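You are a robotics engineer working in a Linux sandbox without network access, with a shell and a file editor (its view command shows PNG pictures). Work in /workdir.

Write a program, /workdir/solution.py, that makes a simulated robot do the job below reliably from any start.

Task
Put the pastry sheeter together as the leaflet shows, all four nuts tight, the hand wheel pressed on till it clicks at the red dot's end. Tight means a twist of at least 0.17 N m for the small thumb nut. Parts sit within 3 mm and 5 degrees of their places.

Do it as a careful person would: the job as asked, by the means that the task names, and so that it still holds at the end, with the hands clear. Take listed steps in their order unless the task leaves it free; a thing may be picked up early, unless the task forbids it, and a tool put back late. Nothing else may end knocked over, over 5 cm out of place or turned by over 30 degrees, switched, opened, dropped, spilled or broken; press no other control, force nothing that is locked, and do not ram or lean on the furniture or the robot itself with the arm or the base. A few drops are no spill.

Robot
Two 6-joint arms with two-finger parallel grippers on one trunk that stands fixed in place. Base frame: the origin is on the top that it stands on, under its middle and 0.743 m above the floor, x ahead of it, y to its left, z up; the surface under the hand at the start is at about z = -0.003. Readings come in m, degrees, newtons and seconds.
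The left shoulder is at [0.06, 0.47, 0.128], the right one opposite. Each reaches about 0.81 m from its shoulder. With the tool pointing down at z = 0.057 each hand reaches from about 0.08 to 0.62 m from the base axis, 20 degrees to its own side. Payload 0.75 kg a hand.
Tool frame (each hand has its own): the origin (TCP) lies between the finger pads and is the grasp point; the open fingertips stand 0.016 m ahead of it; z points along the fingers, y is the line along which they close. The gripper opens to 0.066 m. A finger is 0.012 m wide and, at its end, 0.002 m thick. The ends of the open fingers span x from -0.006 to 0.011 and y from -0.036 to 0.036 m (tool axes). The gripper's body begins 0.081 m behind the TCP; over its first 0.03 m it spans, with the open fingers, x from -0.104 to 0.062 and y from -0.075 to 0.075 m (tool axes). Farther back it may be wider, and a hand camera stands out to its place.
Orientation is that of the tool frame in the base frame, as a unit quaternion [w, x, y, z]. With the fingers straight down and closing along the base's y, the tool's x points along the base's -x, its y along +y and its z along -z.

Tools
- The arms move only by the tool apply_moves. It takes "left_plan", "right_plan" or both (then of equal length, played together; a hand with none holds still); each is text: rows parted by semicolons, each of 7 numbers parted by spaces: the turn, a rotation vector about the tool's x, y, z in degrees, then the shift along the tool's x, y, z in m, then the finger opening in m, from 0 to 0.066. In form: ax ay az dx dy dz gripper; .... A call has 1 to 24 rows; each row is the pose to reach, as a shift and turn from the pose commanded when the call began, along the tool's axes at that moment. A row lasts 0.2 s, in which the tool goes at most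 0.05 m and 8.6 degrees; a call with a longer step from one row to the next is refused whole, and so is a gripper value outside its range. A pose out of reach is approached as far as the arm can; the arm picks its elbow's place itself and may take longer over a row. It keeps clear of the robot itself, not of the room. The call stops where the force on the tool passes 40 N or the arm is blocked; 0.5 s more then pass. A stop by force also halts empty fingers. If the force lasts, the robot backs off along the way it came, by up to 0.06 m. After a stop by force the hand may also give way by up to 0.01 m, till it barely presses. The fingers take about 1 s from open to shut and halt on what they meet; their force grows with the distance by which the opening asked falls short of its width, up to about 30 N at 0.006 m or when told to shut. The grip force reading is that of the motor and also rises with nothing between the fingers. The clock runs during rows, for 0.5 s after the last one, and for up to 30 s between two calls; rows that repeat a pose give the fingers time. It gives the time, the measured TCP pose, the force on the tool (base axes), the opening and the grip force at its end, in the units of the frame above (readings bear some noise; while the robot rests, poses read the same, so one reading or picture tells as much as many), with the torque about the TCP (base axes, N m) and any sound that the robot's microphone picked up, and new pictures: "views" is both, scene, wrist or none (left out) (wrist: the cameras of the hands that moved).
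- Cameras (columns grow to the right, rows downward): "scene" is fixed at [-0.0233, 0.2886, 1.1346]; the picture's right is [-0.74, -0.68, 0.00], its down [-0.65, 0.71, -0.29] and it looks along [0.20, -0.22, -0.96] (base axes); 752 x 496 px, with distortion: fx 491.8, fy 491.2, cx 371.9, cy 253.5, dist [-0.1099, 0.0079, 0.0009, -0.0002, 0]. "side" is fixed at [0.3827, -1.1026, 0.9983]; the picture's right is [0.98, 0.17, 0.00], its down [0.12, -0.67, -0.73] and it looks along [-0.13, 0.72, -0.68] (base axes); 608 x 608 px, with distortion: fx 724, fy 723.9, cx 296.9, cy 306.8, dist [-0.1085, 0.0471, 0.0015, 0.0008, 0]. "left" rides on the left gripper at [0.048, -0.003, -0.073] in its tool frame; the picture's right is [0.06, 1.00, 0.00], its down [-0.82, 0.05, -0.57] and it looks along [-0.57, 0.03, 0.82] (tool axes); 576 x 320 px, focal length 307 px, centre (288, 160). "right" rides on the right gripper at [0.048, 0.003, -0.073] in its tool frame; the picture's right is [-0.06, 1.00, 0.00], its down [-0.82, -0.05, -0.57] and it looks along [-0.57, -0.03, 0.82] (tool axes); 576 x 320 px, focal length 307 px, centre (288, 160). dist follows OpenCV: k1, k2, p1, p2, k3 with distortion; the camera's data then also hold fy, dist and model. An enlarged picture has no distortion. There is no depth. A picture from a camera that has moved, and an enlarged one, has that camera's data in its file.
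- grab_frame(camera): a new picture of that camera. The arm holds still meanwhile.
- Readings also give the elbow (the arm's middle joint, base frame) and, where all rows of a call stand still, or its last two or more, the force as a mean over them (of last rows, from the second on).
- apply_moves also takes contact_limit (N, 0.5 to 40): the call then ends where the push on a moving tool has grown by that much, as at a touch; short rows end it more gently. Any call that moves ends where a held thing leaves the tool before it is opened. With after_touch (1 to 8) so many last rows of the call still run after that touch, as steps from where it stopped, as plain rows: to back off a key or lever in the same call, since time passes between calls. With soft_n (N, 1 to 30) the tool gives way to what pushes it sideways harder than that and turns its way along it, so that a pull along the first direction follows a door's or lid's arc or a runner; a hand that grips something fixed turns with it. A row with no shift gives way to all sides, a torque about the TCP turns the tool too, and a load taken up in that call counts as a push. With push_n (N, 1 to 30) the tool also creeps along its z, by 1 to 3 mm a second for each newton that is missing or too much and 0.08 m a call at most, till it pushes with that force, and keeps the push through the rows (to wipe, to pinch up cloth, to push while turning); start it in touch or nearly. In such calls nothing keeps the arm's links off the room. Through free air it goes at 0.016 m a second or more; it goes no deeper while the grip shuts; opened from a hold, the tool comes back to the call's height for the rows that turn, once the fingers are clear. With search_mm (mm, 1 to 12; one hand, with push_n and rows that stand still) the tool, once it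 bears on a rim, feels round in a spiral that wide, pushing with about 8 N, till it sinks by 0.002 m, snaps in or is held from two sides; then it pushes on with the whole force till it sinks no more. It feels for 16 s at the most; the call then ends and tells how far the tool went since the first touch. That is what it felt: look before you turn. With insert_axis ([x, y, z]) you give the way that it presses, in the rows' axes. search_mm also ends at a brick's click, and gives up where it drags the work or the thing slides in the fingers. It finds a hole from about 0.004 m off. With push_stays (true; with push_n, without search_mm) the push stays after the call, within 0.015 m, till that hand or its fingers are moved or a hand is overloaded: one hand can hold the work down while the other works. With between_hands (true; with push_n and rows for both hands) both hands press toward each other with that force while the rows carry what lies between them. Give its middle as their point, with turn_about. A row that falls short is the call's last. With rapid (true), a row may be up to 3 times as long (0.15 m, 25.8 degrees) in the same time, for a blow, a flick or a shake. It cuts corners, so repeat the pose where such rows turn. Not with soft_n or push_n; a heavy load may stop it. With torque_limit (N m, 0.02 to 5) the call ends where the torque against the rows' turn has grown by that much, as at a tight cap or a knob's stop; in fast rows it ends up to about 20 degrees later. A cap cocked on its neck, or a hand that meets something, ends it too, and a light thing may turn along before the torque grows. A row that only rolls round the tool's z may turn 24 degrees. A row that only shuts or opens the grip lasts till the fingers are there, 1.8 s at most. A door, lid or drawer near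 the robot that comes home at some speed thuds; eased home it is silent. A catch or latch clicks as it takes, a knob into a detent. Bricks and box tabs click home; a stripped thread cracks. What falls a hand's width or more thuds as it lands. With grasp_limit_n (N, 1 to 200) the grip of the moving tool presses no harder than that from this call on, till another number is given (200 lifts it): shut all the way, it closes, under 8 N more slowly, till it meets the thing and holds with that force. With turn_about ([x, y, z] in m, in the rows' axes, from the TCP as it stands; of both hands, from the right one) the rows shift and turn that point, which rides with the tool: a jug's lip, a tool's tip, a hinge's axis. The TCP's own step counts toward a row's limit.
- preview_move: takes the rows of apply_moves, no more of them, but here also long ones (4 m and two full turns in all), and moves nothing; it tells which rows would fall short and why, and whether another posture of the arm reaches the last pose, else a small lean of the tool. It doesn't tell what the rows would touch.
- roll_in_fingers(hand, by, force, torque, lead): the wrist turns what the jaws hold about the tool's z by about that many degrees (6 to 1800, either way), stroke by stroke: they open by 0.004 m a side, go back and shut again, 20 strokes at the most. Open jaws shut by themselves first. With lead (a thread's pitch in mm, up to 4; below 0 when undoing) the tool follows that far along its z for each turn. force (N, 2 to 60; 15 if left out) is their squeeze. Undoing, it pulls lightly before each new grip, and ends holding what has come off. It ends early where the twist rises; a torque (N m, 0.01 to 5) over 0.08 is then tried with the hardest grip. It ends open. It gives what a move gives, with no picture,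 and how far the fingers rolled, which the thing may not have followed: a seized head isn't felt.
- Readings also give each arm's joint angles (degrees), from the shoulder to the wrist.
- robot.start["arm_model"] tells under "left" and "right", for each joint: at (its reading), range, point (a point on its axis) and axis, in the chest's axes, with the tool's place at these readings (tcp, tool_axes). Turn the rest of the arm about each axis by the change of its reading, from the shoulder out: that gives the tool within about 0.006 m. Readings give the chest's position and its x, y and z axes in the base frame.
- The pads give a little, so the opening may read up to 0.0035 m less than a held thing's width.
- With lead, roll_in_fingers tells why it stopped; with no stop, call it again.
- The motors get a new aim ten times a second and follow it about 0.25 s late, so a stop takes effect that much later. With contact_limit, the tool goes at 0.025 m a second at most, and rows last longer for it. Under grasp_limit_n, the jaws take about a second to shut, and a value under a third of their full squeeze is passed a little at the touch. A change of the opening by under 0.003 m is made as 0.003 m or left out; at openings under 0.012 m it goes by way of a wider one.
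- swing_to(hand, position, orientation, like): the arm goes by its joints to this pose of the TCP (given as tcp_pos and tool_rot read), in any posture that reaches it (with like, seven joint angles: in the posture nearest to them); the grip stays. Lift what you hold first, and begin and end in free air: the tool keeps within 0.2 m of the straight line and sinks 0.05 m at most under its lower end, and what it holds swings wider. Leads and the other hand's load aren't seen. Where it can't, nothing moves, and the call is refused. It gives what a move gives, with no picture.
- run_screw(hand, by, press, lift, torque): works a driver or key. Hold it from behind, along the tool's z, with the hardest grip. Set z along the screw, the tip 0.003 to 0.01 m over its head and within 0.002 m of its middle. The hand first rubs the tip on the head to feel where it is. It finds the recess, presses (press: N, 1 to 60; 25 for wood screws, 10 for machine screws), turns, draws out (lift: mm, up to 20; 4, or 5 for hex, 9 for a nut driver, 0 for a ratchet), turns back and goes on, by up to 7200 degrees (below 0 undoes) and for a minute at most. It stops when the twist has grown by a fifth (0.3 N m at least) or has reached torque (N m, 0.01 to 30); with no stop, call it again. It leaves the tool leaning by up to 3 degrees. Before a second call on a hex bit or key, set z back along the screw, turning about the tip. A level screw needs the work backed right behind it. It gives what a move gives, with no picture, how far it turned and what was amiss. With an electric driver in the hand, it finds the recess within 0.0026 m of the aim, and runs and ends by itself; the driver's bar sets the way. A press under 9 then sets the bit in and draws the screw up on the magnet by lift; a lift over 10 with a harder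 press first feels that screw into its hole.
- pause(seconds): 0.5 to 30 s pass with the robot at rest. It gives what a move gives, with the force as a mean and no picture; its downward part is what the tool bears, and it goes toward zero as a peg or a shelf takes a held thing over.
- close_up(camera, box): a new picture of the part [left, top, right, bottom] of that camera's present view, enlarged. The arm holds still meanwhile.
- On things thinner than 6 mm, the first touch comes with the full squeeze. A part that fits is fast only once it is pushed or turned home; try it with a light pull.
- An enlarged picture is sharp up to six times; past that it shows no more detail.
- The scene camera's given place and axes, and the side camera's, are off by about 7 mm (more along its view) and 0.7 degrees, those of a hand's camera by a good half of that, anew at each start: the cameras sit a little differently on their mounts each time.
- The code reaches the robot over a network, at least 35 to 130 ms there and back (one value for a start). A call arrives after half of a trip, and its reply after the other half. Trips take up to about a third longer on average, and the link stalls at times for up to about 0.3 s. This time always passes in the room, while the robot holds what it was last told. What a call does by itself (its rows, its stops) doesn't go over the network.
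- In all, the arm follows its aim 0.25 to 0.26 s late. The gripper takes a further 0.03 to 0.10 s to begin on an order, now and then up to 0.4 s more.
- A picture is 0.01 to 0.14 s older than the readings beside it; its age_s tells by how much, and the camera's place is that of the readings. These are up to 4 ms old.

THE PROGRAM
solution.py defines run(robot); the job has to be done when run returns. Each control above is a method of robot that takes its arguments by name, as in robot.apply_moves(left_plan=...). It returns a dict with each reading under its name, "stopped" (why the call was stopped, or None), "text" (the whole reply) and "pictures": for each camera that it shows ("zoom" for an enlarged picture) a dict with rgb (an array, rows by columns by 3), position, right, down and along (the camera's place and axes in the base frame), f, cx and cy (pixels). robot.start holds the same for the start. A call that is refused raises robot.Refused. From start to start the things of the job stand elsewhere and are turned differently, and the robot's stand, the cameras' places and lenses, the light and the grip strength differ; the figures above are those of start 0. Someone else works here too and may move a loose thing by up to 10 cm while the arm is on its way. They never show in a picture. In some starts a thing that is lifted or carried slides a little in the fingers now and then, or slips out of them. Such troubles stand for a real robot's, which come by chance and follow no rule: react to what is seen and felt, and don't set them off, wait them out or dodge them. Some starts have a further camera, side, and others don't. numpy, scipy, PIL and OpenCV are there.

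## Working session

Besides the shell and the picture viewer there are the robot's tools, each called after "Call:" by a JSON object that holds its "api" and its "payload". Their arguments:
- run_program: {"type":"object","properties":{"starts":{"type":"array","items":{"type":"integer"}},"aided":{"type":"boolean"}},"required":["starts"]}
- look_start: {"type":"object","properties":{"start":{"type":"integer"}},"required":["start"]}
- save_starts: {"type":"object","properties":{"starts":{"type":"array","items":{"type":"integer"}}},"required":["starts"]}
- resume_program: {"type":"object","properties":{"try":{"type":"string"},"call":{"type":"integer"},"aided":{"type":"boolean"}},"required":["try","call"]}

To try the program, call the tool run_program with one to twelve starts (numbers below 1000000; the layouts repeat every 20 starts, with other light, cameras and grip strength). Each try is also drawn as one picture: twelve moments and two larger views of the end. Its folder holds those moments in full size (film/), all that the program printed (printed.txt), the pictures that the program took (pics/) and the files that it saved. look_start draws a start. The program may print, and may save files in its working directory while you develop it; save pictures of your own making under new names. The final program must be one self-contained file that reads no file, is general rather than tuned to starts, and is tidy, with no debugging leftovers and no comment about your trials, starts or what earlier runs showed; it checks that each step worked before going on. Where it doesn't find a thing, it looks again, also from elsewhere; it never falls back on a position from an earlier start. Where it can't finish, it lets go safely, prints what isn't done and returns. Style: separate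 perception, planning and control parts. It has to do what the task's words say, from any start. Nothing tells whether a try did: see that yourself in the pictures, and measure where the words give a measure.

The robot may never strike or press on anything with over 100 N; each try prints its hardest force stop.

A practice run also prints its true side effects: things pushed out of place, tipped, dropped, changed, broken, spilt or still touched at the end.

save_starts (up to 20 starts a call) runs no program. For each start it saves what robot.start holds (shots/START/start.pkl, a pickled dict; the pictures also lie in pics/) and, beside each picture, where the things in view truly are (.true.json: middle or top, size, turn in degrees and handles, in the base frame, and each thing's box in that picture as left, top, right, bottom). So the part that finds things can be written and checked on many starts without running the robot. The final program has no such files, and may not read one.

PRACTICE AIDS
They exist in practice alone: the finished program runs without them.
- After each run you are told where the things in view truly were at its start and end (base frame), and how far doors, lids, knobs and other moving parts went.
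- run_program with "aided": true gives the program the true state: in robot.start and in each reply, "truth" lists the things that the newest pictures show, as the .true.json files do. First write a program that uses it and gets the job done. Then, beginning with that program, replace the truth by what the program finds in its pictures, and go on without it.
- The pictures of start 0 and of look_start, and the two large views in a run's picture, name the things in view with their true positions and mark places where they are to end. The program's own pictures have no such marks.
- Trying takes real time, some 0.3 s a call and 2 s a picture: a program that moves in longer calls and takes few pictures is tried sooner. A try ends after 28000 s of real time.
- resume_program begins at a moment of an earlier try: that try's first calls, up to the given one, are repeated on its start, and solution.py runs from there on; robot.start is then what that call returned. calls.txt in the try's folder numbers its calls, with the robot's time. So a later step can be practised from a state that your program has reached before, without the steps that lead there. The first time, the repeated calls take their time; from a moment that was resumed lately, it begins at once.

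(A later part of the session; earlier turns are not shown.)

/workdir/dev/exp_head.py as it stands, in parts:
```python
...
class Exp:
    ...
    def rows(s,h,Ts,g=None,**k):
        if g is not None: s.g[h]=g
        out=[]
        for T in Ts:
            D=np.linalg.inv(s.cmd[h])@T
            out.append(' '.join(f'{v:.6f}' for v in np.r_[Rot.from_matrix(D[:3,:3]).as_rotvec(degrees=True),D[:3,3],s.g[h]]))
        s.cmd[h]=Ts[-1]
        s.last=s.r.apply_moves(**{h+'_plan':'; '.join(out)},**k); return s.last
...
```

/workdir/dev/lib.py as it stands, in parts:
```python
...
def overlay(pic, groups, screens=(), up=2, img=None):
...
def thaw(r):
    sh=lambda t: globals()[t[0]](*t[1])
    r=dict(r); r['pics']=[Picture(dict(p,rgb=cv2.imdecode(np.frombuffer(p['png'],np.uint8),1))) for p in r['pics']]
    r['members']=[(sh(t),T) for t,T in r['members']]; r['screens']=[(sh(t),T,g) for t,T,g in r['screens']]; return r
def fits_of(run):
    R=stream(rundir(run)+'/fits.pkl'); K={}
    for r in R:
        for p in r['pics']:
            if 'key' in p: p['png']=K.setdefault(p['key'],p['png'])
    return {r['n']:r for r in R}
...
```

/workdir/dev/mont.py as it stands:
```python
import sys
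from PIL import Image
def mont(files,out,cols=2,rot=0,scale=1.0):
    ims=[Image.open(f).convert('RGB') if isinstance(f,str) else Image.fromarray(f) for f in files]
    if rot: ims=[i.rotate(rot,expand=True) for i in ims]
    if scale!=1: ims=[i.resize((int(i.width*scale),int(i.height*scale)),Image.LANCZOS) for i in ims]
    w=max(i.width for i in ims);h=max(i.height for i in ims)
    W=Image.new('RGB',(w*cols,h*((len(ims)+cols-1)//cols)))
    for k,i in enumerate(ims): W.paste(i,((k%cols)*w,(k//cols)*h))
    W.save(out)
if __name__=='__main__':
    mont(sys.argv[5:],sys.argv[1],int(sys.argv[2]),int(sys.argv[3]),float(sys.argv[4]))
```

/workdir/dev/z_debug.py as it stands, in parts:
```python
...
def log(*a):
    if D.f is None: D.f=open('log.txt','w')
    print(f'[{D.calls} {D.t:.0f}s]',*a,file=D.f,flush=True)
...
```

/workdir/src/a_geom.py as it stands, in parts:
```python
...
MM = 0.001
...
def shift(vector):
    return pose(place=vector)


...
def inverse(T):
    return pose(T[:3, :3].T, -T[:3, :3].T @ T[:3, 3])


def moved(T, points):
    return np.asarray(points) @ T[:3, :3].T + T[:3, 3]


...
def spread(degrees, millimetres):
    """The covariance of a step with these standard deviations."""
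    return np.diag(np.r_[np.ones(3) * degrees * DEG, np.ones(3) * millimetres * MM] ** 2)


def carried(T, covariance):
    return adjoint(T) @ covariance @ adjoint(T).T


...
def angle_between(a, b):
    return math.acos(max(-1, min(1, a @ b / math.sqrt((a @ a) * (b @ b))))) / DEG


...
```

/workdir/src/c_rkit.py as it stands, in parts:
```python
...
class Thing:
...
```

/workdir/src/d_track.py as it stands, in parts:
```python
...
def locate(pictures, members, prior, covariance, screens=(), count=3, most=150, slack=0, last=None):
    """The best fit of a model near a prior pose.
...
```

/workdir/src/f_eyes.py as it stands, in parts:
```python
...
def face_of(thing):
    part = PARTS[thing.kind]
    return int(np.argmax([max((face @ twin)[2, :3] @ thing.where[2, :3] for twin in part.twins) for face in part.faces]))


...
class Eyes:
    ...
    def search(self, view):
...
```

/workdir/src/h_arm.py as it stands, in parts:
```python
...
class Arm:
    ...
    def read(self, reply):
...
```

View /workdir/dev/m.png

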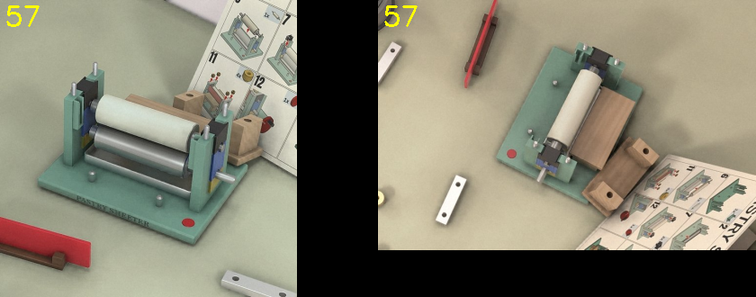

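```bash
cd /workdir; python3 - <<'E'
import glob,re,collections
picks=collections.Counter(); rows=[]
for d in sorted(glob.glob('runs/0[45]*_start*')):
    if int(d[5:8])<44: continue
    try: L=[l for l in open(d+'/log.txt') if 'fit#' not in l]
    except: continue
    lastp=None; plan=None
    for i,l in enumerate(L):
        m=re.match(r'\[(\d+) (\d+)s\]\s+PICKED (.*?) w=',l)
        if m: picks[m[3]]+=1; lastp=(int(m[1]),int(m[2])); at=plan_at
        m=re.match(r'\[(\d+) (\d+)s\] PLAN (.*?):.* at (.*\])',l)
        if m: plan=m[3]; plan_at=m[4]
        m=re.match(r'\[(\d+) (\d+)s\] SETBACK the (.*) has slipped',l)
        if m and lastp:
            r=re.search(r'row (\d+)',L[i-1]); rows.append(f'{d[5:]} {m[3]:14s} +{int(m[1])-lastp[0]}c +{int(m[2])-lastp[1]}s row {r and r[1]} {plan} from {re.sub(" +"," ",at)} {"thud" if "thud" in L[i-1] else ""}')
print('\n'.join(rows)); print(picks)
E
```

```text
044_start31 board          +2c +7s row 6 seat from [ 0.48 0.36 -0.01] 
044_start31 bar            +45c +55s row 5 pick up from [ 0.17 0.08 -0. ] 
044_start32 pan            +1c +2s row 5 seat from [ 0.35 0.28 -0. ] 
044_start32 board          +50c +55s row 5 pick up from [ 0.66 0.27 -0. ] 
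044_start34 brass bearing  +1c +2s row 6 seat from [ 0.16 -0. -0.01] 
044_start34 brass bearing  +1c +3s row 5 seat from [ 0.11 -0.12 -0.01] 
048_start33 wheel          +3c +13s row 5 seat from [0.16 0. 0.14] thud
051_start37 blue block     +40c +48s row 5 pick up from [0.24 0.37 0.02] 
051_start37 bar            +44c +46s row 5 pick up from [ 0.2 0.07 -0. ] 
051_start37 nut            +31c +37s row 5 pick up from [ 0.42 -0.27 -0.01] 
051_start41 blue block     +1c +3s row 7 seat from [ 0.25 -0.23 -0.01] 
051_start41 board          +45c +48s row 5 pick up from [ 0.58 0.25 -0.01] 
051_start42 nut            +1c +2s row 4 seat from [ 0.22 -0.19 -0. ] 
051_start44 blue block     +20c +28s row 5 pick up from [ 0.23 -0.2 -0.01] 
051_start44 nut            +1c +1s row 5 seat from [ 0.52 -0.33 -0.01] 
051_start44 nut            +23c +45s row 5 pick up from [ 0.64 -0.35 0.01] 
054_start46 board          +1c +6s row 23 seat from [ 0.54 0.41 -0. ] 
054_start48 brass bearing  +48c +65s row 5 pick up from [ 0.39 -0.28 -0. ] 
054_start49 pan            +1c +7s row 5 set down from [ 0.38 0.4 -0.01] 
054_start49 nut            +1c +5s row 20 seat from [ 0.44 -0.24 -0.01] thud
054_start49 wheel          +7c +25s row None seat from [ 0.33 -0.09 0.13] 
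054_start50 board          +1c +5s row 9 set down from [0.64 0.33 0. ] 
054_start50 nut            +133c +367s row 5 pick up from [0.2 0.04 0. ] 
054_start50 nut            +1c +5s row 6 set down from [ 0.4 -0.41 0. ] 
054_start50 nut            +1c +3s row 5 seat from [0.2 0.04 0. ] 
055_start57 board          +1c +6s row 15 set down from [ 0.65 0.18 -0. ] 
055_start58 nut            +1c +5s row 11 set down from [ 0.29 -0.25 -0.01] 
055_start68 brass bearing  +45c +53s row 5 pick up from [ 0.39 -0.28 -0. ] 
055_start68 board          +2c +12s row 24 seat from [ 0.4 0.43 -0. ] 
055_start72 board          +1c +6s row 16 set down from [ 0.57 0.14 -0. ] thud
Counter({'nut': 157, 'blue block': 96, 'board': 95, 'brass bearing': 91, 'black bearing': 83, 'bar': 72, 'pan': 54, 'wheel': 54, 'guard': 34, 'steel roller': 33, 'white roller': 33})
```

```bash
cd /workdir; cat src/e_find.py; sed -n '/^def fit_edges/,$p' src/d_track.py
```

```text
def plan_view(pictures, xs, ys, level, grain=0.8 * MM):
    """Joins a picture and enlargements of it into one that looks straight down on
    this part of the table, with the given size of a pixel."""
    eye = pictures[0].camera[:3, 3]
    size = int((ys[1] - ys[0]) / grain), int((xs[1] - xs[0]) / grain)
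    view = dict(position=eye, right=-EY, down=-EX, along=-EZ, f=(eye[2] - level) / grain,
                cx=(ys[1] - eye[1]) / grain, cy=(xs[1] - eye[0]) / grain)
    to_rays = np.array([[0, -1, view["cy"] - 0.5], [-1, 0, view["cx"] - 0.5], [0, 0, -view["f"]]])
    joined = seen = None
    for picture in pictures:
        lens = np.c_[picture.f * np.eye(3, 2), np.r_[picture.centre - 0.5, 1]]
        warp = lens @ picture.camera[:3, :3].T @ to_rays
        layer = cv2.warpPerspective(picture.rgb, warp, size, borderMode=cv2.BORDER_REPLICATE,
                                    flags=cv2.INTER_CUBIC | cv2.WARP_INVERSE_MAP).astype(np.float32)
        inside = cv2.warpPerspective(np.ones(picture.rgb.shape[:2], np.uint8), warp, size,
                                     flags=cv2.INTER_NEAREST | cv2.WARP_INVERSE_MAP) > 0
        if joined is None:
            joined, seen = layer, inside
        elif (inside & seen).any():
            inside &= seen
            old, new = (cv2.blur((image + 8) * inside[..., None], (121, 121))[inside]
                        for image in (joined, layer))
            joined[inside] = layer[inside] * old / new
    joined[~seen] = cv2.blur(joined, (61, 61))[~seen]
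    result = Picture(dict(view, rgb=np.clip(joined, 0, 255)))
    result.seen = seen
    return result


# Colours against the table's, as logarithms of brightness, red to green and green
# to blue: the usual value, then how far it may stray.
HUE_AXES = np.array([[1 / 3, 1, 0], [1 / 3, -1, 1], [1 / 3, 0, -1]], np.float32)
COLOURS = {
    "black": ((-1.1, -0.01, -0.06), (0.35, 0.08, 0.09)),
    "steel": ((-0.05, -0.03, -0.085), (0.35, 0.06, 0.07)),
    "white": ((0.08, 0, -0.05), (0.18, 0.06, 0.07)),
    "wood": ((-0.25, 0.1, 0.13), (0.25, 0.07, 0.1)),
    "brass": ((-0.3, 0.13, 0.42), (0.3, 0.11, 0.17)),
    "green": ((-0.25, -0.28, -0.01), (0.3, 0.11, 0.09)),
    "blue": ((-0.77, -0.3, -0.5), (0.35, 0.22, 0.2)),
    "red": ((-0.7, 0.75, 0.03), (0.35, 0.3, 0.2)),
    "brown": ((-1.0, 0.13, 0.02), (0.35, 0.1, 0.1)),
}


def hues(picture):
    """Each pixel's colour against that of the table, which fills most of a picture."""
    logs = np.log(picture.rgb + np.float32(10)) @ HUE_AXES
    some = logs[::4, ::4][picture.seen[::4, ::4]]
    return logs - np.median(some[some[:, 0] >= np.quantile(some[:, 0], 0.4)], 0)


def likeness(values, colour):
    usual, stray = COLOURS[colour]
    return np.exp(-0.5 * (((values - usual) / stray) ** 2).sum(-1))


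def silhouette(picture, shape, where, colour=None):
    mask = np.zeros(picture.rgb.shape[:2], np.uint8)
    for corners, own in zip(shape.corners, shape.colours):
        corners = moved(where, corners)
        if colour in (None, own) and moved(inverse(picture.camera), corners)[:, 2].min() > 0.01:
            cv2.fillConvexPoly(mask, cv2.convexHull(picture.pixels(corners).astype(np.int32)), 1)
    return mask


def main_shade(picture, shades, shape, where, screens):
    """What the picture shows where the shape has its main colour; nothing if that is out of sight."""
    mask = cv2.erode(silhouette(picture, shape, where, shape.colours[0]), None) > 0
    for screen, T, _ in screens:
        mask &= silhouette(picture, screen, T) == 0
    return np.median(shades[mask], 0).tolist() if mask.sum() >= 20 else []


def colour_agreement(picture, shades, shape, where, screens=()):
    """From 0 to 1: has the picture the shape's main colour where the shape stands?"""
    shade = main_shade(picture, shades, shape, where, screens)
    return float(likeness(np.array(shade), shape.colours[0]) ** 0.12) if shade else 0.0


LARGE = 0.12    # the frame and the leaflet have a greater radius than this, the parts a smaller one


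class Search:
    """Looks for things in a plan view; what has been found is ruled out for the next."""

    def __init__(self, view, level):
        self.view, self.level, self.shades = view, level, hues(view)
        self.grain = (view.camera[2, 3] - level) / view.f
        self.taken = ~view.seen

    def rule_out(self, shape, where):
        self.taken |= silhouette(self.view, shape, where) > 0

    def share_hidden(self, point):
        """How much of the table round a point could not be searched."""
        offsets = np.array(list(itertools.product(*[np.linspace(-0.1, 0.1, 9)] * 2, [0])))
        pixels = self.view.pixels(point + offsets)
        columns, rows = pixels[self.view.holds(pixels)].astype(int).T
        return 1 - np.count_nonzero(~self.taken[rows, columns]) / len(pixels)

    def share_in_view(self, shape, where):
        return self.view.holds(self.view.pixels(moved(where, shape.edges[::5, :3]))).mean()

    def presence(self, colour, cell, reach):
        """For each cell of pixels, whether there is something of this colour within so many cells."""
        shades = cv2.blur(self.shades, (3, 3))[cell // 2::cell, cell // 2::cell]
        like = likeness(shades, colour) * ~self.taken[cell // 2::cell, cell // 2::cell]
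        like = cv2.dilate(like, np.ones((2 * reach + 1,) * 2, np.uint8))
        return (like > 0.08) * like ** 0.12

    def laid_at(self, shape, lie, pixel):
        middle = moved(lie, shape.middle)
        return shift(self.view.on_level(pixel, self.level + middle[2]) - middle) @ lie

    def grounded(self, where, lie):
        """A fitted pose, slid along its sight line till it lies level on the table."""
        place = self.view.on_level(self.view.pixels(where[:3, 3]), self.level + lie[2, 3])
        return levelled(pose(where[:3, :3], place), shift(self.level * EZ) @ lie)

    def rough_poses(self, members, lies, count):
        """Slides the drawing of each way to lie over the view, piece by piece, as the
        perspective changes from one piece to the next."""
        view, shape = self.view, members[0][0]
        cell = int(np.clip(round(shape.radius / self.grain / 15), 2, 10))
        height = np.ptp(moved(lies[0], np.vstack(shape.corners))[:, 2])
        steps = int(np.clip(2 * view.f * self.grain / height, 12, 50))
        field = np.pad(view.edge_field(cell), ((0, 0), (steps, steps), (steps, steps)))
        presence = np.pad(self.presence(shape.colours[0], cell, 12 if shape.radius > LARGE else 2), steps)
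        scores, ways = np.zeros(presence.shape), np.zeros(presence.shape, int)
        unsearched = presence > 0
        while unsearched.any():
            density = cv2.blur(unsearched.astype(np.float32), (2 * steps + 1,) * 2)
            density += 0.01 * cv2.blur(density, (steps | 1,) * 2)
            column, row = cv2.minMaxLoc(density[steps:-steps, steps:-steps])[3]
            piece = np.s_[row:row + 2 * steps + 1, column:column + 2 * steps + 1]
            for way, lie in enumerate(lies):
                where = self.laid_at(shape, lie, cell * (np.array([column, row]) + 0.5))
                points, tangents, rim = visible_edges(view, members, where)
                pixels, normals = drawn(view, where, points, tangents)
                keep = thinned(pixels, normals, 2 * cell)
                worth = worth_of(normals[keep], rim[keep])
                local = slide(field, cell, steps, pixels[keep], normals[keep], worth)
                local *= presence[piece] * self.share_in_view(shape, where)
                ways[piece][local > scores[piece]] = way
                scores[piece] = np.maximum(scores[piece], local)
            unsearched[piece] = False
        for _ in range(count):
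            _, score, _, peak = cv2.minMaxLoc(scores)
            if score > 0:
                cv2.circle(scores, peak, 4, 0, -1)
                yield self.laid_at(shape, lies[ways[peak[::-1]]], cell * (np.array(peak) - steps + 0.5))

    def find(self, members, lies, count=1):
        """The fits of a model that lies on the table in one of the given ways, best first."""
        shape, fits = members[0][0], []
        reaches, covers = ((12, 6, 3, 2), members[1:]) if shape.radius > LARGE else ((6, 4, 3, 2), [])
        for where in self.rough_poses(members, lies, 5 + 5 * count):
            doubt = carried(pose(where[:3, :3].T), spread((1, 1, 5), 4)) + depth_doubt(self.view, where)
            fit = fit_edges([self.view], members, where, doubt, reaches=reaches)
            covered = silhouette(self.view, shape, fit.where) > 0
            if covered.any() and self.taken[covered].mean() < 0.5:
                fit.score *= colour_agreement(self.view, self.shades, shape, fit.where,
                                              [(cover, fit.where @ T, 0.0) for cover, T in covers])
                fit.score *= self.share_in_view(shape, fit.where)
                fits.append(fit)
        kept = []
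        for fit in sorted(fits, key=lambda fit: -fit.score):
            pixel = self.view.pixels(moved(fit.where, shape.middle))
            if all(np.linalg.norm(pixel - other) * self.grain > 0.6 * shape.radius for _, other in kept):
                kept.append((fit, pixel))
        return [fit for fit, _ in kept]

    def find_with_size(self, kind, lies):
        """Finds a thing of unknown size; gives the score, the size and the pose.

        A model that fits above or below the table is too small or too large by as much."""
        fits = [(fit, size) for size in (0.94, 1.0, 1.06)
                for fit in self.find([(shape_of(kind, size), SAME)], lies, 0)]
        if not fits:
            return 0.0, None, None
        fit, size = max(fits, key=lambda entry: entry[0].score)
        eye = self.view.camera[:3, 3]
        growth = (eye[2] - self.level) / (eye[2] - fit.where[2, 3])
        place = eye + growth * (fit.where[:3, 3] - eye)
        return fit.score, round(size * growth, 3), shift(place) @ turn(EZ, heading(fit.where[:3, 0]))


def fit_edges(pictures, members, prior, covariance, screens=(), start=None, reaches=(8, 4, 2)):
    """Pulls a model onto the edges of the pictures, against a Gaussian prior."""
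    stiffness = np.linalg.inv(covariance)
    where = prior if start is None else start
    for reach in reaches:
        matches = [EdgeMatches(picture, members, where, screens, reach) for picture in pictures]
        weights = np.concatenate([match.weights for match in matches])
        for tolerance in np.maximum(reach * np.array([0.6, 0.45, 0.35, 0.25]), 0.9):
            misses, trust, slopes = map(np.concatenate, zip(
                *(match.residuals(where, tolerance) for match in matches)))
            weighted = slopes.T * trust * weights * 2 / tolerance
            firmness = weighted @ slopes + stiffness
            stray = to_step(inverse(prior) @ where)
            where = where @ from_step(np.linalg.solve(firmness, weighted @ misses - stiffness @ stray))
    trust = np.concatenate([match.residuals(where, 1.0)[1] for match in matches])
    worth = np.concatenate([match.worth for match in matches])
    return Fit(where, np.linalg.inv(firmness), trust @ worth / (worth.sum() + 3),
               matches[0].closure(where), len(worth), np.sqrt(stray @ stiffness @ stray))


def slide(field, cell, steps, pixels, normals, worth):
    """Slides a drawing over a padded edge field; gives the score of each shift."""
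    windows = np.lib.stride_tricks.sliding_window_view(field, (2 * steps + 1,) * 2, axis=(1, 2))
    columns, rows = np.clip(pixels // cell, 0, np.array(windows.shape[2:0:-1]) - 1).astype(int).T
    return np.tensordot(worth / (worth.sum() + 3), windows[direction_bins(normals), rows, columns], 1)


def guesses(picture, members, prior, covariance, screens=(), count=3, most=150):
    """Searches a picture coarsely within three standard deviations of a prior pose.

    The drawing of the model is bent in the ways that the prior allows, and each
    bent drawing is slid over the picture. Gives the best (score, pose) pairs."""
    points, tangents, rim = visible_edges(picture, members, prior, screens)
    keep = thinned(*drawn(picture, prior, points, tangents), 3)
    keep = keep[::len(keep) // 250 + 1]
    if len(keep) < 10:
        return []
    points, tangents = points[keep], tangents[keep]
    pixels, normals = drawn(picture, prior, points, tangents)
    worth = worth_of(normals, rim[keep])
    root = np.linalg.cholesky(covariance)
    flow = np.stack([picture.pixels(moved(prior @ from_step(0.01 * step), points)) - pixels
                     for step in root.T], -1) / 0.01
    _, sizes, modes = np.linalg.svd((flow - flow.mean(0)).reshape(-1, 6), full_matrices=False)
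    sizes = np.maximum(sizes / np.sqrt(len(points)), 1e-6)
    for cell in (2, 3, 4, 6, 8, 12):
        halves = np.minimum((2.5 * sizes / cell + 0.5).astype(int), 10)
        if np.prod(2 * halves + 1) <= most:
            break
    grid = np.array(list(itertools.product(*(range(-half, half + 1) for half in halves))))
    grid = grid * cell / sizes
    steps = int(min(3 * np.linalg.norm(flow.mean(0), 2), 150) / cell) + 1
    field = np.pad(picture.edge_field(cell), ((0, 0), (steps, steps), (steps, steps)))
    tried = []
    for amounts in grid[np.linalg.norm(grid, axis=1) < 4]:
        bent, normals = drawn(picture, prior @ from_step(root @ (amounts @ modes)), points, tangents)
        _, score, _, peak = cv2.minMaxLoc(slide(field, cell, steps, bent, normals, worth))
        tried.append((score * (1 - 0.005 * amounts @ amounts), bent + cell * (np.array(peak) - steps)))
    chosen = []
    for score, aim in sorted(tried, key=lambda entry: -entry[0]):
        if len(chosen) < count and all(np.abs(aim - other).mean() > cell for _, other in chosen):
            chosen.append((score, aim))
    flow = flow.reshape(-1, 6)
    firmness = flow.T @ flow + 4 * cell ** 2 * np.eye(6)
    results = []
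    for score, aim in chosen:
        amounts = np.zeros(6)
        for _ in range(4):
            miss = aim - picture.pixels(moved(prior @ from_step(root @ amounts), points))
            amounts += np.linalg.solve(firmness, flow.T @ miss.ravel() - 4 * cell ** 2 * amounts)
        results.append((score, prior @ from_step(root @ amounts)))
    return results


def locate(pictures, members, prior, covariance, screens=(), count=3, most=150, slack=0, last=None):
    """The best fit of a model near a prior pose.

    The first picture serves the search, which is wider than the prior by the slack.
    The pose in which the model was last seen gets a try as well."""
    starts = [start for _, start in guesses(pictures[0], members, prior, covariance + slack, screens, count, most)]
    fits = [fit_edges(pictures[:1], members, prior, covariance + slack, screens, start, (6, 3))
            for start in starts + [prior if last is None else last]]
    best = max(fits, key=lambda fit: fit.score - 0.002 * fit.strain ** 2)
    reaches = (3, 2) if len(pictures) == 1 else (8, 4, 2)
    return fit_edges(pictures, members, prior, covariance, screens, best.where, reaches)
```

```bash
cd /workdir; cat dev/lib.py | head -30; cat > dev/t41.py <<'E'
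exec(open('/workdir/dev/lib.py').read())
ims=[]
for run,ns in (('55.72',[689,690,692,693,697,698,702,712,733,735,738]),('55.57',[768,769,771,772,774,776,777])):
    F=fits_of(run)
    for n in ns:
        r=thaw(F[n]); p=r['pics'][0]; sh=r['members'][0][0]; T=r['prior']; th=Thing('board',sh,T)
        eye=p.camera[:3,3]; d=eye-th.middle; T2=shift(d/d[2]*7*MM)@T
        cov=carried(inverse(T2)@shift(moved(T2,sh.middle)),spread((9,9,4),6))
        t0=time.time(); f=locate([p],r['members'],T2,cov,r['screens'])
        print(run,n,'face',face_of(th),f'{r["score"]:.2f} -> {f.score:.2f}/{f.closure:.2f} n={f.count} st={f.strain:.1f} tilt {angle_between(f.where[2,:3],T[2,:3]):.0f}',(moved(f.where,sh.middle)*1e3).round(),f'low {moved(f.where,sh.points)[:,2].min()*1e3:.0f} {time.time()-t0:.1f}s')
        if n in (692,738,769,771): ims.append(np.ascontiguousarray(overlay(p,[(r['members'],f.where)],r['screens'])[::-1,::-1]))
mont(ims,'/workdir/dev/m.png',2,0,.6)
E
python3 dev/t41.py; sed -n '/^def carried/,/^def [a-z]*(/p;/^def levelled/,/^$/p;/^def spread/,/^$/p' src/a_geom.py src/d_track.py
```

```text
import glob, pickle, json, sys, time, os
for _f in sorted(glob.glob('/workdir/src/[a-y]_*.py')):
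    exec(compile(open(_f).read(), _f, 'exec'))
from PIL import Image
sys.path.insert(0,'/workdir/dev')
from mont import mont
np.set_printoptions(precision=2, suppress=True, linewidth=170)
def overlay(pic, groups, screens=(), up=2, img=None):
    im = cv2.resize(pic.rgb, None, fx=up, fy=up, interpolation=cv2.INTER_CUBIC) if img is None else img
    for members, where in groups:
        p,t,rim = visible_edges(pic, members, where, screens)
        px,n = drawn(pic, where, p, t)
        for a,b,r in zip(px,n,rim):
            d=b[::-1]*(1,-1)*0.8
            cv2.line(im, tuple(((a*up-0.5-d)*16).astype(int)), tuple(((a*up-0.5+d)*16).astype(int)), (255,0,255) if r else (0,255,255), 1, cv2.LINE_AA, 4)
    return im
def show(T): 
    s=to_step(T); return np.r_[s[:3]/DEG, s[3:]/MM]
def load(f): return Picture(pickle.load(open(f,'rb')))
def readlog(run):
    out=[]
    with open(f'/workdir/runs/{run}/log.pkl','rb') as f:
        while True:
            try: out.append(pickle.load(f))
            except EOFError: break
    return out
def rtcp(r,h):
    q=r[h+'_tool_rot']; return pose(Rotation.from_quat([q[1],q[2],q[3],q[0]]).as_matrix(),r[h+'_tcp_pos'])
def truth(s): return json.load(open(f'/workdir/shots/{s%20}/pics/000_scene.true.json'))['things']
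def true_frame(th):
55.72 689 face 0 0.34 -> 0.39/0.17 n=173 st=1.7 tilt 14 [408. 151.  27.] low 0 0.1s
55.72 690 face 1 0.31 -> 0.35/0.25 n=336 st=2.3 tilt 2 [407. 152.  31.] low 7 0.1s
55.72 692 face 3 0.29 -> 0.42/0.47 n=330 st=2.7 tilt 17 [410. 153.  27.] low -6 0.1s
55.72 693 face 1 0.33 -> 0.32/0.26 n=333 st=0.5 tilt 4 [411. 147.  26.] low 1 0.1s
55.72 697 face 3 0.29 -> 0.40/0.47 n=386 st=2.3 tilt 18 [409. 155.  34.] low -2 0.1s
55.72 698 face 1 0.22 -> 0.30/0.35 n=290 st=3.1 tilt 19 [406. 148.  34.] low 5 0.1s
55.72 702 face 3 0.35 -> 0.35/0.19 n=286 st=0.3 tilt 2 [406. 152.  27.] low 2 0.1s
55.72 712 face 3 0.31 -> 0.28/0.29 n=333 st=2.3 tilt 16 [401. 149.  32.] low -7 0.1s
55.72 733 face 1 0.37 -> 0.34/0.29 n=252 st=0.4 tilt 1 [410. 150.  29.] low 5 0.1s
55.72 735 face 3 0.28 -> 0.55/0.47 n=372 st=2.0 tilt 16 [408. 155.  27.] low -3 0.1s
55.72 738 face 1 0.37 -> 0.40/0.34 n=331 st=1.0 tilt 3 [409. 148.  29.] low 5 0.1s
55.57 768 face 0 0.30 -> 0.32/0.31 n=230 st=1.7 tilt 3 [502.  38.  19.] low -8 0.1s
55.57 769 face 3 0.31 -> 0.64/0.61 n=362 st=2.1 tilt 12 [506.  25.  29.] low -5 0.1s
55.57 771 face 3 0.25 -> 0.64/0.58 n=348 st=2.7 tilt 13 [504.  29.  29.] low -4 0.1s
55.57 772 face 0 0.22 -> 0.15/0.08 n=148 st=1.1 tilt 1 [488. -23.  23.] low -3 0.1s
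55.57 774 face 2 0.31 -> 0.25/0.18 n=153 st=1.1 tilt 2 [479. -37.  55.] low -2 0.1s
55.57 776 face 2 0.21 -> 0.28/0.05 n=275 st=3.8 tilt 25 [513. -13.  56.] low -3 0.1s
55.57 777 face 2 0.24 -> 0.33/0.30 n=196 st=3.2 tilt 10 [509.   7.  60.] low -0 0.1s
def spread(degrees, millimetres):
    """The covariance of a step with these standard deviations."""
    return np.diag(np.r_[np.ones(3) * degrees * DEG, np.ones(3) * millimetres * MM] ** 2)

def carried(T, covariance):
    return adjoint(T) @ covariance @ adjoint(T).T


def heading(vector):
def levelled(seen, like):
    """A pose as seen from above, with the height and the tilt of another."""
    matrix = seen[:3, :3] @ like[:3, :3].T
    yaw = heading((matrix[0, 0] + matrix[1, 1], matrix[1, 0] - matrix[0, 1]))
    return pose(turn(EZ, yaw)[:3, :3] @ like[:3, :3], (*seen[:2, 3], like[2, 3]))
```

View /workdir/dev/m.png

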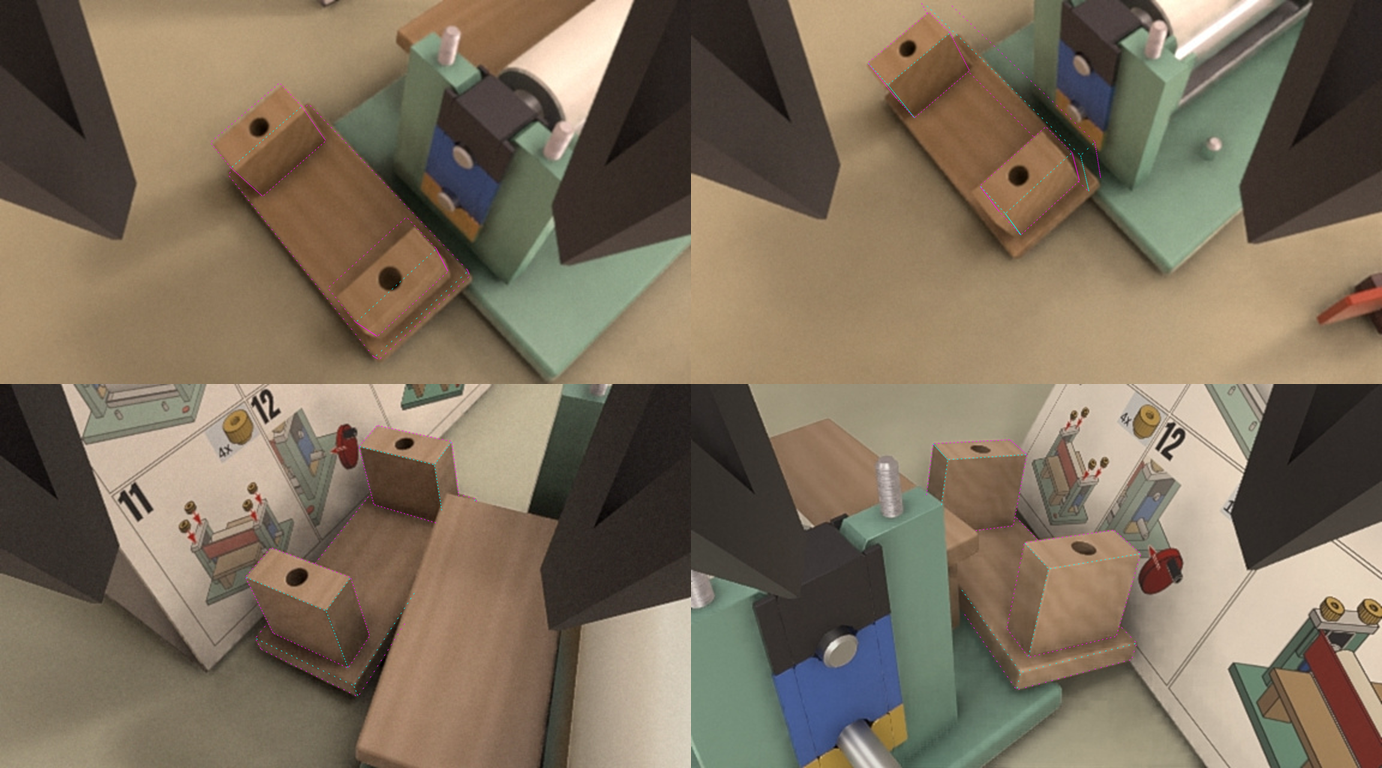

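```bash
cd /workdir; sed -n '/^class Shape/,$p' src/b_solids.py; sed -n '1,/^class EdgeMatches/p' src/d_track.py | sed -n '1,100p'; sed -n '106,162p' src/c_parts.py
```

```text
class Shape:
    """Solids and face marks given in mm, brought to m at the scale of this kit."""

    def __init__(self, solids, marks=(), scale=1.0):
        size = scale * MM
        self.colours = [solid.colour for solid in solids]
        self.corners = [solid.corners * size for solid in solids]
        self.planes = np.array([np.resize(solid.planes, (MOST_PLANES, 4)) for solid in solids])
        self.planes[..., 3] *= size
        groups = [solid.edges for solid in solids] + [np.array(mark) for mark in marks]
        self.owner = np.repeat(np.arange(len(groups)), [len(group) for group in groups])
        self.edges = np.vstack(groups)
        self.edges[:, [0, 1, 2, 12]] *= size
        every = np.vstack(self.corners)
        self.low, self.high = every.min(0), every.max(0)
        self.middle = (self.low + self.high) / 2
        self.radius = np.linalg.norm(every - self.middle, axis=1).max()
        self.centres = np.array([corners.mean(0) for corners in self.corners])
        self.radii = np.array([np.linalg.norm(c - c.mean(0), axis=1).max() for c in self.corners])
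        plain = ~self._seams()
        self.edges, self.owner = self.edges[plain], self.owner[plain]
        points = np.vstack([every, self.edges[self.edges[:, 13] == 0, :3]])
        self.points = points[np.unique(points // (3 * MM), axis=0, return_index=True)[1]]

    def _seams(self):
        """Which edge samples lie where one solid's face runs on flush into another's."""
        n1, n2 = self.edges[:, 6:9], self.edges[:, 9:12]
        cosine = (n1 * n2).sum(1, keepdims=True)
        sharp = self.edges[:, :3] + self.edges[:, 12:13] * (n1 + n2) / (1 + cosine)
        seams = np.zeros(len(sharp), bool)
        for face, other in ((n1, n2), (n2, n1)):
            beyond = sharp + 0.5 * MM * unit(other - cosine * face)
            seams |= ((self.distance(beyond - 0.05 * MM * face) < 0)
                      & (self.distance(beyond + 0.05 * MM * face) > 0))
        return seams & (cosine[:, 0] < 0.999) & (self.edges[:, 12] > 0)

    def crossings(self, points, eye, grown=0.0):
        """Which sight lines from points to the eye pass through which solids, and
        at what share of the way they leave them."""
        way = eye - points
        lengths = np.linalg.norm(way, axis=1, keepdims=True)
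        offsets = eye - self.centres
        along = (way / lengths) @ offsets.T
        near = (offsets ** 2).sum(1) - along ** 2 < (self.radii + 2 * abs(grown)) ** 2
        line, solid = np.nonzero(near)
        normals = self.planes[solid, :, :3]
        height = np.einsum("npk,nk->np", normals, points[line]) + self.planes[solid, :, 3] - grown
        rate = np.einsum("npk,nk->np", normals, way[line])
        share = -height / np.where(np.abs(rate) < 1e-12, 1e-12, rate)
        enter = np.where(rate <= -1e-12, share, 0).max(1, initial=0)
        leave = np.where(rate > -1e-12, share, 1).min(1, initial=1)
        through = enter < leave
        return line[through], solid[through], leave[through]

    def hides(self, points, eye, grown=0.0, owner=None):
        line, solid, _ = self.crossings(points, eye, grown)
        hidden = np.zeros(len(points), bool)
        hidden[line if owner is None else line[solid != owner[line]]] = True
        return hidden

    def outline(self, eye):
        """The edge points that an eye sees, their tangents, and which are silhouettes."""
        e = self.edges
        sight = e[:, 0:3] - eye
        front1 = (sight * e[:, 6:9]).sum(1) < -e[:, 12]
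        front2 = (sight * e[:, 9:12]).sum(1) < -e[:, 12]
        shown = front1 | front2 | (e[:, 13] != 0)
        rim = ((front1 != front2) | (e[:, 13] != 0))[shown]
        e, sight = e[shown], sight[shown]
        tangent, radius, bisector = e[:, 3:6], e[:, 12:13], unit(e[:, 6:9] + e[:, 9:12])
        sight = sight - (sight * tangent).sum(1, keepdims=True) * tangent
        ratio = np.minimum(radius / (np.linalg.norm(sight, axis=1, keepdims=True) + 1e-9), 1)
        across = np.cross(tangent, unit(sight))
        side = np.where(e[:, 13] != 0, e[:, 13], np.sign((across * bisector).sum(1)))
        grazing = side[:, None] * np.sqrt(1 - ratio ** 2) * across - ratio * unit(sight)
        points = e[:, 0:3] + radius * np.where(rim[:, None], grazing, bisector)
        free = ~self.hides(points, eye, -0.05 * MM, self.owner[shown]) & (ratio[:, 0] < 1)
        return points[free], tangent[free], rim[free]

    def distance(self, points):
        """A lower bound of each point's distance from the shape; below zero inside."""
        planes = self.planes.transpose(1, 0, 2).reshape(-1, 4)
        heights = planes[:, :3] @ points.T + planes[:, 3:]
        return heights.reshape(MOST_PLANES, -1, len(points)).max(0).min(0)

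    def nearest(self, points, most):
        near = points[((points > self.low - most) & (points < self.high + most)).all(1)]
        return min(most, self.distance(near).min()) if len(near) else most

    def gap_to(self, other, where, most):
        """The distance to another shape at this pose in one's own axes, up to a limit."""
        if np.linalg.norm(moved(where, other.middle) - self.middle) > self.radius + other.radius + most:
            return most
        return min(self.nearest(moved(where, other.points), most),
                   other.nearest(moved(inverse(where), self.points), most))


# =============================================================================
# Perception
# =============================================================================

class Picture:
    """A picture without distortion, and the pose of the camera that took it."""

    def __init__(self, data, camera=None):
        self.rgb = np.ascontiguousarray(data["rgb"], np.uint8)
        self.f, self.centre = float(data["f"]), np.array([data["cx"], data["cy"]], float)
        self.size = np.array(self.rgb.shape[1::-1])
        self.lens = np.array([[self.f, 0, data["cx"]], [0, data.get("fy", self.f), data["cy"]],
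                              [0, 0, 1]])
        self.distortion = np.asarray(data.get("dist", np.zeros(5)), float)
        if self.distortion.any():
            plain = self.lens.copy()
            plain[1, 1] = self.f
            self.rgb = cv2.undistort(self.rgb, self.lens, self.distortion, None, plain)
        axes = np.column_stack([data["right"], data["down"], data["along"]])
        self.told = pose(Rotation.from_matrix(axes).as_matrix(), data["position"])
        self.camera = self.told if camera is None else camera
        self.tones = cv2.GaussianBlur(self.rgb.astype(np.float32) @ TONE_AXES, (0, 0), 0.7)
        self.seen = np.ones(self.rgb.shape[:2], bool)
        self._fields = {}

    def pixels(self, points):
        local = moved(inverse(self.camera), points)
        return self.centre + self.f * local[..., :2] / np.maximum(local[..., 2:], 1e-4)

    def taken_from(self, camera):
        other = copy.copy(self)
        other.camera = camera
        return other

    def rays(self, pixels):
        flat = (np.asarray(pixels, float) - self.centre) / self.f
        return np.concatenate([flat, np.ones_like(flat[..., :1])], -1) @ self.camera[:3, :3].T

    def on_level(self, pixels, z):
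        rays, eye = self.rays(pixels), self.camera[:3, 3]
        return eye + rays * (z - eye[2]) / np.minimum(rays[..., 2:], -1e-6)

    def holds(self, pixels, margin=2):
        return ((pixels >= margin) & (pixels <= self.size - margin)).all(-1)

    def sample(self, image, pixels):
        grid = (np.asarray(pixels) - 0.5).astype(np.float32).reshape(len(pixels), -1, 2)
        values = cv2.remap(image, grid, None, cv2.INTER_LINEAR, borderMode=cv2.BORDER_REPLICATE)
        return values.reshape(np.shape(pixels)[:-1] + image.shape[2:])

    def edge_field(self, cell):
        """For eight directions, how clearly an edge runs through each cell of pixels."""
        if cell not in self._fields:
            tones = cv2.GaussianBlur(self.tones, (0, 0), 0.5 + 0.15 * cell)
            dx, dy = (cv2.Sobel(tones, cv2.CV_32F, *order, scale=0.125) for order in ((1, 0), (0, 1)))
            xx, yy, xy = (dx * dx).sum(2), (dy * dy).sum(2), (dx * dy).sum(2)
            power = xx + yy + 1e-6
            clear = power / (power + max(2.0 ** 2, 6 * np.median(power)))
            layers = []
            for angle in np.arange(8) * np.pi / 4:
                agree = np.maximum((np.cos(angle) * (xx - yy) + np.sin(angle) * 2 * xy) / power, 0)
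                layer = cv2.blur((clear * agree ** 2).astype(np.float32), (cell | 1, cell | 1))
                layers.append(layer[cell // 2::cell, cell // 2::cell])
            self._fields[cell] = np.array(layers)
        return self._fields[cell]


# Brightness and two colour differences; colour counts more, as shadows have none.
TONE_AXES = np.array([[0.33, 0.8, 0.4], [0.34, -0.8, 0.4], [0.33, 0, -0.8]], np.float32)


def depth_doubt(picture, where, share=0.015):
    """A thing that is a little larger and as much farther off looks the same."""
    sight = share * np.r_[0, 0, 0, moved(inverse(where), picture.camera[:3, 3])]
    return np.outer(sight, sight)


def visible_edges(picture, members, where, screens=()):
    """The edge points of a rigid group of (shape, pose in the group) that a picture
    shows past the screens, (shape, pose in the room); all in the group's axes."""
    eye = moved(inverse(where), picture.camera[:3, 3])
    blockers = [(shape, T, -0.05 * MM) for shape, T in members]
    blockers += [(shape, inverse(where) @ T, grown) for shape, T, grown in screens]
    found = []
    for index, (shape, T) in enumerate(members):
        points, tangents, rim = shape.outline(moved(inverse(T), eye))
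        found.append(np.c_[moved(T, points), tangents @ T[:3, :3].T, rim, np.full(len(rim), index)])
    found = np.vstack(found)
    found = found[picture.holds(picture.pixels(moved(where, found[:, :3])), 3)]
    for index, (shape, T, grown) in enumerate(blockers):
        back = inverse(T)
        hidden = shape.hides(moved(back, found[:, :3]), moved(back, eye), grown)
        found = found[~hidden | (found[:, 7] == index)]
    return found[:, :3], found[:, 3:6], found[:, 6] > 0


def drawn(picture, where, points, tangents):
    """Where edge points fall in a picture, and the edges' normals there."""
    pixels = picture.pixels(moved(where, points))
    along = unit(picture.pixels(moved(where, points + 0.1 * MM * tangents)) - pixels)
    corners = [y * EY + h * up + x * EX for y in (-218, 218) for h, x in ((0, 0), (298, 0), (0, 120))]
    return [polyhedron(corners, "white", 0.01, 8)], rules


SOLIDS = {
    "frame": frame_solids,
    "pan": pan_solids,
    "brass bearing": lambda: block_solids(18, True, False, "brass"),
    "steel roller": lambda: roller_solids(118, "steel"),
    "long end": lambda: ([cylinder((101, 0, 0), (118, 0, 0), 5, "steel", taper=1.2)], []),
    "short end": lambda: ([cylinder((96.5, 0, 0), (98, 0, 0), 5, "steel", taper=1.2)], []),
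    "blue block": lambda: block_solids(39, True, True, "blue"),
    "white roller": lambda: roller_solids(98, "white"),
    "black bearing": lambda: block_solids(24.4, False, True, "black"),
    "board": board_solids,
    "guard": guard_solids,
    "bar": bar_solids,
    "nut": nut_solids,
    "wheel": wheel_solids,
    "roller rest": roller_rest_solids,
    "guard holder": guard_holder_solids,
    "wheel stand": wheel_stand_solids,
    "leaflet": leaflet_solids,
}


@functools.lru_cache(maxsize=None)
def shape_of(kind, scale):
    return Shape(*SOLIDS[kind](), scale)


def finger_solids(opening, spare=0):
    """The two fingers at an opening in mm, the pointed halves first."""
    sections = [((-2.7, 7.3), (0, 1.6), 16), ((-20.5 - spare, 17.2 + spare), (5, 24.4), -34),
                ((-28, 26), (7, 29), -55), ((-28, 33), (7, 30), -73)]
    return [polyhedron([(x, s * (y + opening / 2), z) for xs, ys, z in piece for x in xs for y in ys],
                       "black", 0.01, pitch)
            for piece, pitch in ((sections[:2], 2), (sections[1:], 5)) for s in SIDES]


@functools.lru_cache(maxsize=None)
def hand_shape(opening):
    body = [((-22, 22), (-76, 76), (-92, -73)), ((22, 62), (-11, 11), (-110, -74)),
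            ((-118, -40), (-22, 22), (-140, -92)), ((-40, 22), (-40, 40), (-110, -81)),
            ((-40, 36), (-42, 42), (-230, -110))]
    return Shape(finger_solids(opening, 2.8) + [box(*spans, "black", 0.01, 8) for spans in body])


@functools.lru_cache(maxsize=None)
def finger_shape(opening):
    return Shape(finger_solids(opening))


def hand_at(opening):
    return hand_shape(round(opening / MM))
```

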